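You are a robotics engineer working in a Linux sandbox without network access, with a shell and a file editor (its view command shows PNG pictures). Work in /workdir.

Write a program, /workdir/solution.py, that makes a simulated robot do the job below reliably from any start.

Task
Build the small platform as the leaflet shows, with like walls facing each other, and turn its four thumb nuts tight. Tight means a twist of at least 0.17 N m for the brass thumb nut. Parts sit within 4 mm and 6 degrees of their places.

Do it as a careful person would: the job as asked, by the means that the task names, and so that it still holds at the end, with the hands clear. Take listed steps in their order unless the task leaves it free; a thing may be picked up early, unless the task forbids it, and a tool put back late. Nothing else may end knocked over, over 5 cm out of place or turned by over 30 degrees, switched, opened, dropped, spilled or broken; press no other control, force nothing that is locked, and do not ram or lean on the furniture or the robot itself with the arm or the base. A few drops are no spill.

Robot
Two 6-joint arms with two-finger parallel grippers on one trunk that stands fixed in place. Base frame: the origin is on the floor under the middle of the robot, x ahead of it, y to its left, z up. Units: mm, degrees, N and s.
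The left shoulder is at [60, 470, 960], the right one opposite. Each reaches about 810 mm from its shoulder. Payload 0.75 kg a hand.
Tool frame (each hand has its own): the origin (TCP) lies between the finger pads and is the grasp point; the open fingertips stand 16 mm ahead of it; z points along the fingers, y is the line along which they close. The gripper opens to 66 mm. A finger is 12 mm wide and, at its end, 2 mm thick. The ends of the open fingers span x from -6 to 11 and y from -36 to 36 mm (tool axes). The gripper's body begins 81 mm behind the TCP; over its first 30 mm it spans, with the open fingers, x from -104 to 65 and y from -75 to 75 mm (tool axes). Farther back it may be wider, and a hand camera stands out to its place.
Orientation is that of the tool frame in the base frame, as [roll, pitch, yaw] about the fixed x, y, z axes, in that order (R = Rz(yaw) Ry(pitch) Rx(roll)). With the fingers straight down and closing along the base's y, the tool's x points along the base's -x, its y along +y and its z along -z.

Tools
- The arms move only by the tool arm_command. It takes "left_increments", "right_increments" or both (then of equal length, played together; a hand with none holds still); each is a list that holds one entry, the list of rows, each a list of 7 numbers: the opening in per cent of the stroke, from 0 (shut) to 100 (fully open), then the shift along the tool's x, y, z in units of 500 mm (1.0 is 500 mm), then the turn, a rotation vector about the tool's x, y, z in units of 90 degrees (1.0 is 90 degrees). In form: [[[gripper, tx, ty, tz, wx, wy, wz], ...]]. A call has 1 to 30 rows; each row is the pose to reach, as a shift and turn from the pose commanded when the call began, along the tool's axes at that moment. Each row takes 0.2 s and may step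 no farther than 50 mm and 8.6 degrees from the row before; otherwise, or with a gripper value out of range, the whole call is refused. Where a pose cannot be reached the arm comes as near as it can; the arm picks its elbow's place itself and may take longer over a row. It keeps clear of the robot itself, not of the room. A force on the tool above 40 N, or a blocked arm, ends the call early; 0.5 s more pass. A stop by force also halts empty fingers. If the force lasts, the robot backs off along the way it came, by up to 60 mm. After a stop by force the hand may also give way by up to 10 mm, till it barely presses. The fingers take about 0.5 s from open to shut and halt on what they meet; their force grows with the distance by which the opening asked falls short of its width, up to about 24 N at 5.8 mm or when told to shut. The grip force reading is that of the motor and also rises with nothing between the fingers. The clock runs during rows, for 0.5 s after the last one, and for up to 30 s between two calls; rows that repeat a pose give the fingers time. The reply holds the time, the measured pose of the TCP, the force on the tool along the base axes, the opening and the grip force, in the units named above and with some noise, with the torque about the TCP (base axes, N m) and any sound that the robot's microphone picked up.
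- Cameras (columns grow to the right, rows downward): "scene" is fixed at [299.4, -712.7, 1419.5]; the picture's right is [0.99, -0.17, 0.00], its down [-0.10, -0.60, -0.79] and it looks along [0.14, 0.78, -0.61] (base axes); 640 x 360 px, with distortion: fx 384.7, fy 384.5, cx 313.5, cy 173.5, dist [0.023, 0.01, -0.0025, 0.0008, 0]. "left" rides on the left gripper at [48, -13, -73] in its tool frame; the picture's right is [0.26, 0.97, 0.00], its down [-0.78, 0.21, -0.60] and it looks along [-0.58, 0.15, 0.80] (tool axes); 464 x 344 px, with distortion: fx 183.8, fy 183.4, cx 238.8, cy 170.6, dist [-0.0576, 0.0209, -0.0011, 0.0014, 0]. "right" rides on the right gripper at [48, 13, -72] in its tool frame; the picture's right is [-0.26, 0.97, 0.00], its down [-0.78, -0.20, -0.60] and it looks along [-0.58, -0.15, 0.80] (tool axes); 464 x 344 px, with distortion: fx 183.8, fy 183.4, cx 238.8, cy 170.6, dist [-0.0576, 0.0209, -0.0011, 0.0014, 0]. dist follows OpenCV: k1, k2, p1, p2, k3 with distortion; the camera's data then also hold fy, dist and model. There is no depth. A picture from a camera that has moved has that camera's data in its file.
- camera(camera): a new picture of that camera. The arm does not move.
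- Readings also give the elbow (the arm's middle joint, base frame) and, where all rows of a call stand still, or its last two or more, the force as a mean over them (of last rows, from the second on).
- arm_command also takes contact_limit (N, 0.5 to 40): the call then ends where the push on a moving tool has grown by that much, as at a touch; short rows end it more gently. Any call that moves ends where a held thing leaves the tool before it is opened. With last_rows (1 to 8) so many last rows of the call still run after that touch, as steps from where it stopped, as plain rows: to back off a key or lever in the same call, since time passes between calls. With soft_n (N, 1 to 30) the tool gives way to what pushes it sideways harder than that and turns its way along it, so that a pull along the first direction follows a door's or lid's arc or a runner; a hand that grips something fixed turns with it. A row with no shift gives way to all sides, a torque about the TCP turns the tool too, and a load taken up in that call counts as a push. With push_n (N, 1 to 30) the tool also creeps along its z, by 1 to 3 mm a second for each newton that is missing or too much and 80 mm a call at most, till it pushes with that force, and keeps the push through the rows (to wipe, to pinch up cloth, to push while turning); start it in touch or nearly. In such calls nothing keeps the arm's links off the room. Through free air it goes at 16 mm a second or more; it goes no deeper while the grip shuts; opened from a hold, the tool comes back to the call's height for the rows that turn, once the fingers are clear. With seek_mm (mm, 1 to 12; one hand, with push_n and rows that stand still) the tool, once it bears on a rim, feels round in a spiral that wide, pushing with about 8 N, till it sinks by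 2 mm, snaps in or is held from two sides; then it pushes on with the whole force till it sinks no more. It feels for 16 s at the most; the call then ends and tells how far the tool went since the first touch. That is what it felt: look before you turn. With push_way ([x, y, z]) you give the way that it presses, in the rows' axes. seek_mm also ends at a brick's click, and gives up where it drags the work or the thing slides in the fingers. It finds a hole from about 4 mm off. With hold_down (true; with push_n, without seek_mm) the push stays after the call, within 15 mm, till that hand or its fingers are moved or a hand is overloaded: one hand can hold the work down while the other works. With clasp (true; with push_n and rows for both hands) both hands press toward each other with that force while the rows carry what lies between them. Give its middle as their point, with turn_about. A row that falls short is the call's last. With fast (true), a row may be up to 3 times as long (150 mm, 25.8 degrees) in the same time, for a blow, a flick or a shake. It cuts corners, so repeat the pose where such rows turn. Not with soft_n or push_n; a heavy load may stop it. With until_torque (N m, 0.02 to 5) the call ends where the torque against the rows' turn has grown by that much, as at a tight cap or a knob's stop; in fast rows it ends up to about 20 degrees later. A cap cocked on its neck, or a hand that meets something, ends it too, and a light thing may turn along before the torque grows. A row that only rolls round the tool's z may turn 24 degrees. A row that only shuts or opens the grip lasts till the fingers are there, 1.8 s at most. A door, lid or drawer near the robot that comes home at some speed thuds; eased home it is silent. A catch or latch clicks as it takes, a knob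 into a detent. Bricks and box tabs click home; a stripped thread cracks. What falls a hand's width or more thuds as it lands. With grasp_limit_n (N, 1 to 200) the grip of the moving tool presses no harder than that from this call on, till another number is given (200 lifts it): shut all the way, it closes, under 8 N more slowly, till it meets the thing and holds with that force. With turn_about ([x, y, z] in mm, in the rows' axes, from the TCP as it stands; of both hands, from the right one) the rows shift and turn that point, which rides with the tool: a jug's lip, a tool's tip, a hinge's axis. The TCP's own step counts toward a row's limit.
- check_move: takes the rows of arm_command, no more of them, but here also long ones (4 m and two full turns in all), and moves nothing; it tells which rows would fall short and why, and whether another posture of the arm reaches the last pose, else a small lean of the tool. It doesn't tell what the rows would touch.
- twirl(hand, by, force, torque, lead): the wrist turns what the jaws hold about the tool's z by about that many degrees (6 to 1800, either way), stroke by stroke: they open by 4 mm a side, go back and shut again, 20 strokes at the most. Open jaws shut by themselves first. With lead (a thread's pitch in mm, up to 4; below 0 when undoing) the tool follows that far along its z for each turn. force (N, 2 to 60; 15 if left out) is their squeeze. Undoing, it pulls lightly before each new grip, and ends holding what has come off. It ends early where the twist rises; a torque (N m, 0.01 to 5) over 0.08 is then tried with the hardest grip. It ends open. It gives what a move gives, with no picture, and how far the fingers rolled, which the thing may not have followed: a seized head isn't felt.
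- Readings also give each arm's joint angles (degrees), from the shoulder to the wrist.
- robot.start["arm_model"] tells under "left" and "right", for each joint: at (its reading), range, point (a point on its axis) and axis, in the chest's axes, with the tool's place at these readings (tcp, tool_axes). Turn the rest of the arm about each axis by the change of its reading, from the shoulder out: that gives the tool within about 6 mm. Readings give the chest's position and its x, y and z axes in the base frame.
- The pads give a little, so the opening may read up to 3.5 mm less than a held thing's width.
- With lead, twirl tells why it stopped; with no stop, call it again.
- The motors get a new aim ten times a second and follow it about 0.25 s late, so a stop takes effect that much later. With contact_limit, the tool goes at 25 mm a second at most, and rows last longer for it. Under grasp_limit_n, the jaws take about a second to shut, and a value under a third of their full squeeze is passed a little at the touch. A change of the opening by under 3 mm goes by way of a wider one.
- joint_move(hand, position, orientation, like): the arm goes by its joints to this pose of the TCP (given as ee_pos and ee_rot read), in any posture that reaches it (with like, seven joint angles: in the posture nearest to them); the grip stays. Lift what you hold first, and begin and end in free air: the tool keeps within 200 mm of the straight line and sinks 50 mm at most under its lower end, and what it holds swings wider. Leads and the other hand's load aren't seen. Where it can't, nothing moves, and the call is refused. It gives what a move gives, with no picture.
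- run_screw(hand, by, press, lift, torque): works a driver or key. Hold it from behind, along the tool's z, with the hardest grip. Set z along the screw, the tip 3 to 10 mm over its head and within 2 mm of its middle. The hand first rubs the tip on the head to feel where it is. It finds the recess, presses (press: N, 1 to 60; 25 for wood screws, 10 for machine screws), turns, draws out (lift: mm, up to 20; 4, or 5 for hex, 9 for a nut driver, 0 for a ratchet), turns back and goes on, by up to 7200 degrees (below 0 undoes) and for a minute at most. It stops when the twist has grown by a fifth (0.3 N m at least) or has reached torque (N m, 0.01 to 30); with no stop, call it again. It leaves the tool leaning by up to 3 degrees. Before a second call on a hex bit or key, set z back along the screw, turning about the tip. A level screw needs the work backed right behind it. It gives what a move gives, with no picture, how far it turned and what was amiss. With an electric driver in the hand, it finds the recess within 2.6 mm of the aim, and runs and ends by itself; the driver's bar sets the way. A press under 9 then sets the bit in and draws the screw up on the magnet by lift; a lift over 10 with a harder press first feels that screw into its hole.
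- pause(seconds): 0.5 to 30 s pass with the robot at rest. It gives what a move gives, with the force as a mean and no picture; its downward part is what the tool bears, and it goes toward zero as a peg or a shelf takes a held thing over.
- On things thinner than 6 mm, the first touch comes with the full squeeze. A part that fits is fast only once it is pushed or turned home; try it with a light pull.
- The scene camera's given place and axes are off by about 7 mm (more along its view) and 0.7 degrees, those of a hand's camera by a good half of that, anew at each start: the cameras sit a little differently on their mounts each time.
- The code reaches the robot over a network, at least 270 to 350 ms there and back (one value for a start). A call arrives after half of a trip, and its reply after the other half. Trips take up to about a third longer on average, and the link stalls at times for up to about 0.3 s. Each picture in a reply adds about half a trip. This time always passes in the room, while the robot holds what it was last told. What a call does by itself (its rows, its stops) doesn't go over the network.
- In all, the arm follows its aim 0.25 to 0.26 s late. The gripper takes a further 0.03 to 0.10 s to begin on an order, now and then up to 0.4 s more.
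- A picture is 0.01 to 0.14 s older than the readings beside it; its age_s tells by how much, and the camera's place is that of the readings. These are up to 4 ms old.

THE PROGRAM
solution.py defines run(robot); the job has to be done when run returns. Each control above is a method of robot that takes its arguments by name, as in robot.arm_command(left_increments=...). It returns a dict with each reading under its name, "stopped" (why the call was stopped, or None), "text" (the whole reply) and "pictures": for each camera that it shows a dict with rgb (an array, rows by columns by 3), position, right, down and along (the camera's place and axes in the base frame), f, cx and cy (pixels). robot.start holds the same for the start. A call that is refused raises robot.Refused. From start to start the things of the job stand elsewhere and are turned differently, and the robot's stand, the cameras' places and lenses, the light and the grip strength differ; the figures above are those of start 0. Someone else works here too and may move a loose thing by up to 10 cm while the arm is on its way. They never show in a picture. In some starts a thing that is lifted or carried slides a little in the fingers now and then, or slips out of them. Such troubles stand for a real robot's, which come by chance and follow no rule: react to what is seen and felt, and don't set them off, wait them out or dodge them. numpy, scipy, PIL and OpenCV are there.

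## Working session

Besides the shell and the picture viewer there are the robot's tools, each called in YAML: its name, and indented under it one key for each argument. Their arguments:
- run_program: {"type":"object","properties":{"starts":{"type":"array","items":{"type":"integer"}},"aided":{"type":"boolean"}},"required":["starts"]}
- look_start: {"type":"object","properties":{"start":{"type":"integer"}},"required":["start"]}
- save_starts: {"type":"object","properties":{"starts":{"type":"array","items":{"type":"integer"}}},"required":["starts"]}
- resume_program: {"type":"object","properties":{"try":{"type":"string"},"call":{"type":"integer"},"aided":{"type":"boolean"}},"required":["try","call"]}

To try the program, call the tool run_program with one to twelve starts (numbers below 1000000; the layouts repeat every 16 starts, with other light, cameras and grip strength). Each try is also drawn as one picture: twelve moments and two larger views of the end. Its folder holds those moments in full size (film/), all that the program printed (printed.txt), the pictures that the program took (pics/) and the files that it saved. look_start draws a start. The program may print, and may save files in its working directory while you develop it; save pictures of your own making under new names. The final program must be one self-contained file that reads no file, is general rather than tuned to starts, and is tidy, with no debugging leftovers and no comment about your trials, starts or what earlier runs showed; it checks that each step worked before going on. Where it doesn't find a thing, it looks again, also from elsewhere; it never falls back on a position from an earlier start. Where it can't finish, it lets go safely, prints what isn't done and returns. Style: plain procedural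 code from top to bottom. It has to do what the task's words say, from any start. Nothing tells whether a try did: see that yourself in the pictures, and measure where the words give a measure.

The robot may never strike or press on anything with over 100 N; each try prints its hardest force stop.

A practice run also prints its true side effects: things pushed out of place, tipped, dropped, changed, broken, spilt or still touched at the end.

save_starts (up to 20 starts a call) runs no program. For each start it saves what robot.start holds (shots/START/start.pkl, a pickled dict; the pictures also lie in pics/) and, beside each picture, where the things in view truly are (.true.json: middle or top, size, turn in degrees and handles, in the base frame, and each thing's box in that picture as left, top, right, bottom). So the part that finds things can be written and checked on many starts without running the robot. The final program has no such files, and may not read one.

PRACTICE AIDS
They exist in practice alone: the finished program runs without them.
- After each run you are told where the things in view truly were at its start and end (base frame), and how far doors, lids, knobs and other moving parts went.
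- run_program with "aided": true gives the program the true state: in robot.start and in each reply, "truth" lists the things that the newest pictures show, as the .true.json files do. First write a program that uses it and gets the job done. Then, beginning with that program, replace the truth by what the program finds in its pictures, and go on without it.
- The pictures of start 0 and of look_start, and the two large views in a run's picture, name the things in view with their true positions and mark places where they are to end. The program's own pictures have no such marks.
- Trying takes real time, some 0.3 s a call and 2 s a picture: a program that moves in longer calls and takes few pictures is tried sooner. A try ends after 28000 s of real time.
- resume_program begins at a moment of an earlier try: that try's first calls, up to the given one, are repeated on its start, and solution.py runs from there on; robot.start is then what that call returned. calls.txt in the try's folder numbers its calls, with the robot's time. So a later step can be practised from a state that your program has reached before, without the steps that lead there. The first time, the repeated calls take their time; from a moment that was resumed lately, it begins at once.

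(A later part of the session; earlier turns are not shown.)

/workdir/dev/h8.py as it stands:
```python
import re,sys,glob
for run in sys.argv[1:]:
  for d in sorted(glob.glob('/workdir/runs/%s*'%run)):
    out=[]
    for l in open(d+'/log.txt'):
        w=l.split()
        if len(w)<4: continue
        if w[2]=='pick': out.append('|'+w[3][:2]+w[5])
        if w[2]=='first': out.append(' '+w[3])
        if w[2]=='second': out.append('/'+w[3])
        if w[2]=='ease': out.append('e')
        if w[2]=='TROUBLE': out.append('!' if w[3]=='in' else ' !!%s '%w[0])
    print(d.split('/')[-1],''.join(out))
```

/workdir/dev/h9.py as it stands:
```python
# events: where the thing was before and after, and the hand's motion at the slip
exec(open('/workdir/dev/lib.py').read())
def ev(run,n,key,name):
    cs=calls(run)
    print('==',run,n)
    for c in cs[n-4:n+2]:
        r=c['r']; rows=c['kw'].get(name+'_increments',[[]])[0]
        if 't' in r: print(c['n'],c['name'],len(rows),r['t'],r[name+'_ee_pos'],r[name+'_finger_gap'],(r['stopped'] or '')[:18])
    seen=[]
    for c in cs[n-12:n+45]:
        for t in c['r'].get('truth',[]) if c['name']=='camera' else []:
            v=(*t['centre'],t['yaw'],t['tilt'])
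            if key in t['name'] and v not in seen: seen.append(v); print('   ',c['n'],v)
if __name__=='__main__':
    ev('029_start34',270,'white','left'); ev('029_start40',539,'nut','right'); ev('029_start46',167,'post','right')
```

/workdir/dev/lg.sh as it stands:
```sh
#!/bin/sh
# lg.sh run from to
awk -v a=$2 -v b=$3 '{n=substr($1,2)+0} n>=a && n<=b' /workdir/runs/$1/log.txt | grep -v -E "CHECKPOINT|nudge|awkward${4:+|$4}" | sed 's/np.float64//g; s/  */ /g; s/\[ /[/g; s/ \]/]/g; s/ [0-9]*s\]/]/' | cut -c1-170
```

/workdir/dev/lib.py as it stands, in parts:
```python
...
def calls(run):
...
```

```bash
cd /workdir; python3 dev/h8.py 032; grep -n "TROUBLE\|heard" runs/032_start{34,54,55,49}/log.txt | cut -c1-170 | head -30
```

```text
032_start34 |po0|po0|po0! !![149 |po0 -4.4/-14.2|po0 -4.8/-14.6|po20 -5.6/-13.1 !![338  !![415  !![492  !![569  !![646 
032_start49 |nu0|po0 -5.1/-14.5e|po20 -5.2/-13.2e|po20 2.3! -0.1! -4.5/-13.2|po30 -4.2/-14.0|pa10 -1.3/-3.7! 0.6! 0.4! -4.9/-13.5|pa10 -8.2/-13.4|pa10 -5.5/-13.6|pa10 -3.0/-12.2|pl10 -5.3/-13.9|nu0 -6.1/-6.2|nu0 -5.2/-5.1|nu0 -4.2/-5.8|nu12 -4.1/-6.3
032_start51 |po0|nu0e|po0 -4.3/-13.5|po0 -5.3/-12.7|po30 1.0! -6.5/-14.0|po30 -6.2/-15.9|pa10 -3.9/-13.5|pa10 -3.7/-13.1|pa10 -4.2/-13.7|pa10 -9.2/-14.4|pl10 -5.0/-13.8|nu0 -4.6/-6.2|nu12 -3.4/-6.0|nu12 -3.9/-6.9|nu24 1.1! 1.1! 1.1! 0.6! 1.2! -4.9/-6.7
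032_start52 |po10|po50|nu0|nu0|po0 -4.4/-13.4e|po10 -8.5/-15.5|po20 1.6! 1.5! -5.8/-15.7|po40 -6.4/-14.8e|pa10 -4.9/-12.3|pa20 -4.1/-17.6|pa10 -2.1/-12.7|pa10 -8.7/-15.8|pl10 -6.6/-13.0|nu0 -3.5/-5.4|nu12 -4.3/-6.2|nu12 0.8! -1.8/-6.7|nu24 -5.0/-6.9
032_start53 |po0|nu12|nu12|po0 -5.2/-16.8|po10 -5.1/-13.4|po10 -5.6/-12.8|po30 -5.4/-12.4|pa10 -3.3/-13.1|pa10 -8.1/-12.4|pa10 -4.1/-13.3|pa10 -4.8/-11.7|pl10 -5.1/-12.7|nu0 -4.1/-6.6|nu0 -3.3/-6.9|nu0 -4.7/-6.9|nu12 -3.7/-7.0
032_start54 |po0|nu0|po0 -5.9/-16.3|po10 -8.5/-18.2|po20 -5.2/-12.2e|po30 -4.6/-12.4|nu50|pa10 -2.7/-13.9|pa10 -4.6/-15.9|pa10 -3.5/-12.6|pa20 -6.7/-16.9|pl20 -4.5/-12.7|nu0 !![480 |nu0 -4.0/-6.4|nu12 -3.1/-7.1|nu12 -3.8/-7.2|nu12 -4.6/-6.4
032_start55 |po0|po0|nu12|po0 -8.1/-14.0|po0 -6.3/-15.1|po10 -8.2/-15.5|po40 -5.2/-13.5e|pa10 -4.5/-14.2|pa10 -3.9/-12.7|pa10 -4.9/-13.4|pa10 -5.0/-13.6|pl20 !![453 |pl20 -8.6/-13.1|nu0 -4.5/-6.3|nu0 -4.7/-6.1|nu12 -4.2/-6.1|nu0 1.7! -4.7/-6.2
032_start57 |po0 -4.0/-13.4e|po0 -5.3/-14.3|po30 -5.7/-13.1|po30 -8.5/-11.8|pa10 -3.3/-14.7|pa10 -2.3/-11.7|pa10 -3.5/-11.5|pa10 -4.0/-13.3|pl10 -4.8/-15.5|nu0 0.4! -4.5/-7.1|nu0 -3.4/-7.2|nu0 -2.9/-7.3|nu0 -5.1/-6.7
032_start59 |po20 -5.3/-14.6|po20 -6.0/-15.4|po20 -6.3/-14.8|po30 0.9! -5.1/-14.8|pa10 -4.4/-14.4|pa10 -4.0/-12.3|pa10 -5.2/-13.5|pa10 -5.0/-13.9|pl40 -4.8/-13.0|nu0 -4.7/-7.3|nu0 -4.7/-6.0|nu0 1.1! -4.3/-6.0|nu0 -4.4/-5.7
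032_start61 |po60|po0 -4.7/-13.4|po10 -6.5/-12.7|po10 -2.9/-13.3|po20 -7.4/-13.8|pa10 -3.2/-14.9|pa20 -10.8/-10.5|pa10 -2.3/-11.6|pa30 -3.6/-12.3|pl10 -6.9/-13.6|nu0 -5.3/-6.9|nu0 -3.7/-6.6|nu12 0.1! -2.1/-7.3|nu12 -2.1/-6.4
032_start62 |po10|po10|po0 -3.3/-12.8|po0 -5.1/-13.4e|po10 -5.7/-10.4|po30 -6.3/-13.4|pa10 -3.2/-15.4|pa10 0.2! -6.5/-12.5|pa10 -5.2/-12.7|pa10 -3.8/-11.4|pl10 -4.8/-13.1|nu0 0.3! -2.6/-6.7|nu0 -3.5/-6.7|nu12 -2.1/-6.3|nu12 -4.6/-6.8
032_start63 |po50|po10 -3.6/-14.7|po10 -5.9/-13.4|po30 -5.6/-11.9|po30 -4.0/-13.7|pa10 -4.2/-15.4|pa20 -1.6/-2.1! -1.6/-2.3! 6.8! -4.6/-11.3ee|pa10 -3.2/-12.1|pa10 -3.1/-16.3|pl10 -6.5/-13.3|nu0 -2.4/-6.9|nu0 -4.4/-5.7|nu0 -3.6/-6.2|nu12 -3.0/-7.1
runs/032_start34/log.txt:68:[148 332s] TEXT heard: thud, thud
runs/032_start34/log.txt:70:[149 333s] TROUBLE in seat the right arm was stopped: stopped in row 10 (right hand): the held thing left the tool; the commanded pose is now 
runs/032_start34/log.txt:71:[149 333s] TROUBLE the right arm was stopped: stopped in row 10 (right hand): the held thing left the tool; the commanded pose is now the meas
runs/032_start34/log.txt:331:[338 806s] TROUBLE no post is to be had for the next step
runs/032_start34/log.txt:519:[415 1023s] TROUBLE no post is to be had for the next step
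runs/032_start34/log.txt:702:[492 1274s] TROUBLE no post is to be had for the next step
runs/032_start34/log.txt:887:[569 1516s] TROUBLE no post is to be had for the next step
runs/032_start34/log.txt:1073:[646 1765s] TROUBLE no post is to be had for the next step
runs/032_start54/log.txt:285:[480 1029s] TROUBLE the nut is not in the fingers
runs/032_start55/log.txt:271:[453 962s] TROUBLE the plate is not in the fingers
runs/032_start55/log.txt:382:[640 1360s] TROUBLE in seat the nut does not go in
runs/032_start49/log.txt:117:[199 453s] TROUBLE in seat the post does not go in
runs/032_start49/log.txt:128:[213 482s] TROUBLE in seat the post does not go in
runs/032_start49/log.txt:201:[318 716s] TROUBLE in seat the panel does not go in
runs/032_start49/log.txt:213:[333 749s] TROUBLE in seat the panel does not go in
runs/032_start49/log.txt:222:[352 803s] TROUBLE in seat the panel does not go in
```

```bash
cd /workdir && dev/lg.sh 032_start34 138 149 | cut -c1-170; dev/lg.sh 032_start54 470 481| cut -c1-170; dev/lg.sh 032_start55 443 454| cut -c1-170; python3 - <<'EOF'
__name__='x'
exec(open('/workdir/dev/h9.py').read())
ev('032_start34',148,'post','right'); ev('032_start54',479,'nut','left'); ev('032_start55',452,'top plate','right')
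cs=calls('032_start34'); c=cs[147]; print(np.array(c['kw']['right_increments'][0])[:12,1:]*[500,500,500,90,90,90])
EOF
```

```text
[138] locate right 3 0.9 [373. 28.9 740.] rv[0. 0. -3.2] moved [-0.6 -0.3 0.] rv[0. 0. 0.4] T(1.0 -1.1 0.0 y177 t0)
[138] plan post [(1.5), (1.5), (3.6), (4.7)]
[141] pick post right 0 [339.8 -170. 740.] rv[0. 0. 5.1] 0.89 [0.7 0.2 0.] rv[0. 0. -0.7] T(0.4 -1.7 0.0 y-85 t0)
[145] shut 24.9 [0.64 1.49 -0.07]
[146] lifted [-1.75 -0.81 33.29]
[147] grip 0.93 [0.8 0.7 -0.1] rv[-0.5 0.1 0.4] gap 24.9 T(1.3 -1.4 -0.8 y-86 t1)
[148] STOPPED arm_command stopped in row 10 (right hand): the held thing left the tool; the commanded pose is now the measured one
[148] TEXT heard: thud, thud
[148] TEXT stopped in row 10 (right hand): the held thing left the tool; the commanded pose is now the measured one
[149] TROUBLE in seat the right arm was stopped: stopped in row 10 (right hand): the held thing left the tool; the commanded pose is now the measured one
[149] TROUBLE the right arm was stopped: stopped in row 10 (right hand): the held thing left the tool; the commanded pose is now the measured one
[470] locate right 3 0.84 [391.7 22.1 740.] rv[0. 0. 81.] moved [0.4 -0.4 0.] rv[0. 0. 0.1] T(-5.3 0.1 0.0 y-99 t0)
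[470] inspect plate 0.92 [0.04 -0.27 0.12] T(-6.2 -0.2 0.1 y-9 t0)
[470] plan nut [(1.8), (2.5), (2.5), (2.5)]
[474] pick nut left 0 [463.5 375.7 740.] rv[0. 0. -0.] 0.83 [-1.7 1.3 0.] rv[0. 0. 0.] T(-9.2 2.0 0.0 y-131 t0)
[478] shut 0.0 [0.62 0.71 0.26]
[479] lifted [-0.08 -0.44 34.92]
[480] TROUBLE the nut is not in the fingers
[443] locate left 3 0.82 [328.6 110.3 740.] rv[0. 0. -10.2] moved [0.7 -0.1 0.] rv[0. 0. -0.] T(1.6 -1.7 0.0 y-10 t0)
[443] inspect panel 0.74 [-0.5 0.57 0.91] T(0.5 -1.1 1.4 y-100 t0)
[443] plan plate [(4.7)]
[447] pick plate right 20 [399.1 -220. 756.] rv[0. 0. 9.1] 0.97 [0.6 -0. 0.] rv[0. 0. 0.] T(-1.3 -1.9 0.0 y-80 t0)
[451] shut 27.1 [0.63 -0.24 -0.26]
[452] lifted [-1.44 -0.65 35.19]
[453] TROUBLE the plate is not in the fingers
== 032_start34 148
145 arm_command 2 326.2 [343.6, -167.7, 822.0] 24.9 
146 arm_command 7 328.5 [341.8, -169.3, 855.3] 24.9 
148 arm_command 20 331.8 [338.2, -141.9, 984.5] 0.1 stopped in row 10 
149 joint_move 0 332.8 [338.2, -142.5, 984.6] 0.1 
150 arm_command 2 334.1 [338.0, -142.7, 984.7] 14.0 
    138 (622.0, 176.0, 790.0, -140.0, 0)
    138 (389.0, -259.0, 790.0, -148.0, 0)
    138 (348.0, 282.0, 790.0, 57.0, 0)
    138 (340.0, -168.0, 790.0, -85.0, 0)
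    147 (338.0, -169.0, 824.0, -86.0, 1)
    154 (146.0, -253.0, 16.0, -96.0, 90)
== 032_start54 479
476 arm_command 12 1024.0 [472.4, 372.8, 763.5] 44.0 
477 arm_command 2 1025.2 [471.5, 372.8, 761.0] 44.0 
478 arm_command 2 1026.5 [472.7, 373.4, 761.2] 0.0 
479 arm_command 7 1028.7 [472.0, 372.7, 795.8] 0.0 
481 arm_command 2 1030.4 [472.8, 371.9, 796.1] 14.1 
    468 (471.0, 375.0, 748.0, -131.0, 0)
    468 (401.0, 473.0, 748.0, -140.0, 0)
    468 (376.0, 340.0, 748.0, 16.0, 0)
    468 (378.0, -160.0, 748.0, 38.0, 0)
    480 (428.0, 290.0, 748.0, -140.0, 0)
== 032_start55 452
449 arm_command 12 957.3 [397.6, -213.4, 771.1] 43.7 
450 arm_command 2 958.6 [398.4, -213.3, 768.0] 43.7 
451 arm_command 2 959.8 [398.6, -213.5, 768.3] 27.1 
452 arm_command 7 962.1 [397.2, -214.1, 803.9] 0.0 
454 arm_command 2 963.9 [398.2, -214.2, 804.4] 14.1 
    441 (401.0, -218.0, 759.0, -80.0, 0)
    453 (399.0, -220.0, 759.0, -80.0, 0)
    496 (397.0, -219.0, 792.0, -80.0, 0)
[[   2.32    0.69  -19.59    0.18    0.27   -0.64]
 [   2.48    0.96  -40.93    0.16    0.27   -0.68]
 [   2.66    1.2   -62.26    0.15    0.27   -0.72]
 [   2.86    1.43  -83.57    0.13    0.27   -0.76]
 [   3.07    1.63 -104.87    0.12    0.27   -0.8 ]
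 [   3.29    1.81 -126.14    0.11    0.27   -0.84]
 [   3.21   16.21 -121.08    0.65    1.26   -8.67]
 [   3.49   29.67 -124.27    0.46    1.32  -16.14]
 [   4.37   42.99 -127.27    0.29    1.36  -23.62]
 [   5.89   56.19 -130.07    0.11    1.39  -31.1 ]
 [   8.04   69.25 -132.69   -0.07    1.4   -38.58]
 [  10.83   82.13 -135.11   -0.26    1.41  -46.07]]
```

```bash
cd /workdir; ls src dev; wc -l src/*
```

```text
dev:
a1.py
a2.py
a3.py
a4.py
a5.py
b1.py
b2.py
b3.py
b4.py
b5.py
blob.py
build.sh
c1.py
c2.py
c3.py
c4.py
d1.py
d2.py
d3.py
d4.py
d5.py
d6.py
dbg.py
dry.sh
e1.py
e2.py
ed.py
edges.pkl
edit1.py
edit2.py
edit3.py
edit4.py
edit5.py
f1.py
f2.py
f3.py
f4.py
g1.py
g2.py
g3.py
g4.py
g5.py
g6.py
g7.py
g8.py
h1.py
h10.py
h11.py
h12.py
h13.py
h14.py
h15.py
h16.py
h17.py
h18.py
h2.py
h3.py
h4.py
h5.py
h6.py
h7.py
h8.py
h9.py
holds.pkl
kin.py
lg.sh
lib.py
mont.py
mounts.pkl
nuts.sh
resume.sh
tile.py
vis0.py
x1.py
x2.py
x20.py
x21.py
x22.py
x3.py
x4.py
x5.py
x6.py
x7.py
x8.py
xa.py
xlib.py
xs.py

src:
p1_geometry.py
p2_motion.py
p3_vision.py
p4_finding.py
p5_room.py
p6_handling.py
p7_seating.py
p8_plan.py
p9_job.py
  174 src/p1_geometry.py
  144 src/p2_motion.py
  350 src/p3_vision.py
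  195 src/p4_finding.py
  335 src/p5_room.py
  274 src/p6_handling.py
  125 src/p7_seating.py
  256 src/p8_plan.py
  247 src/p9_job.py
 2100 total
```

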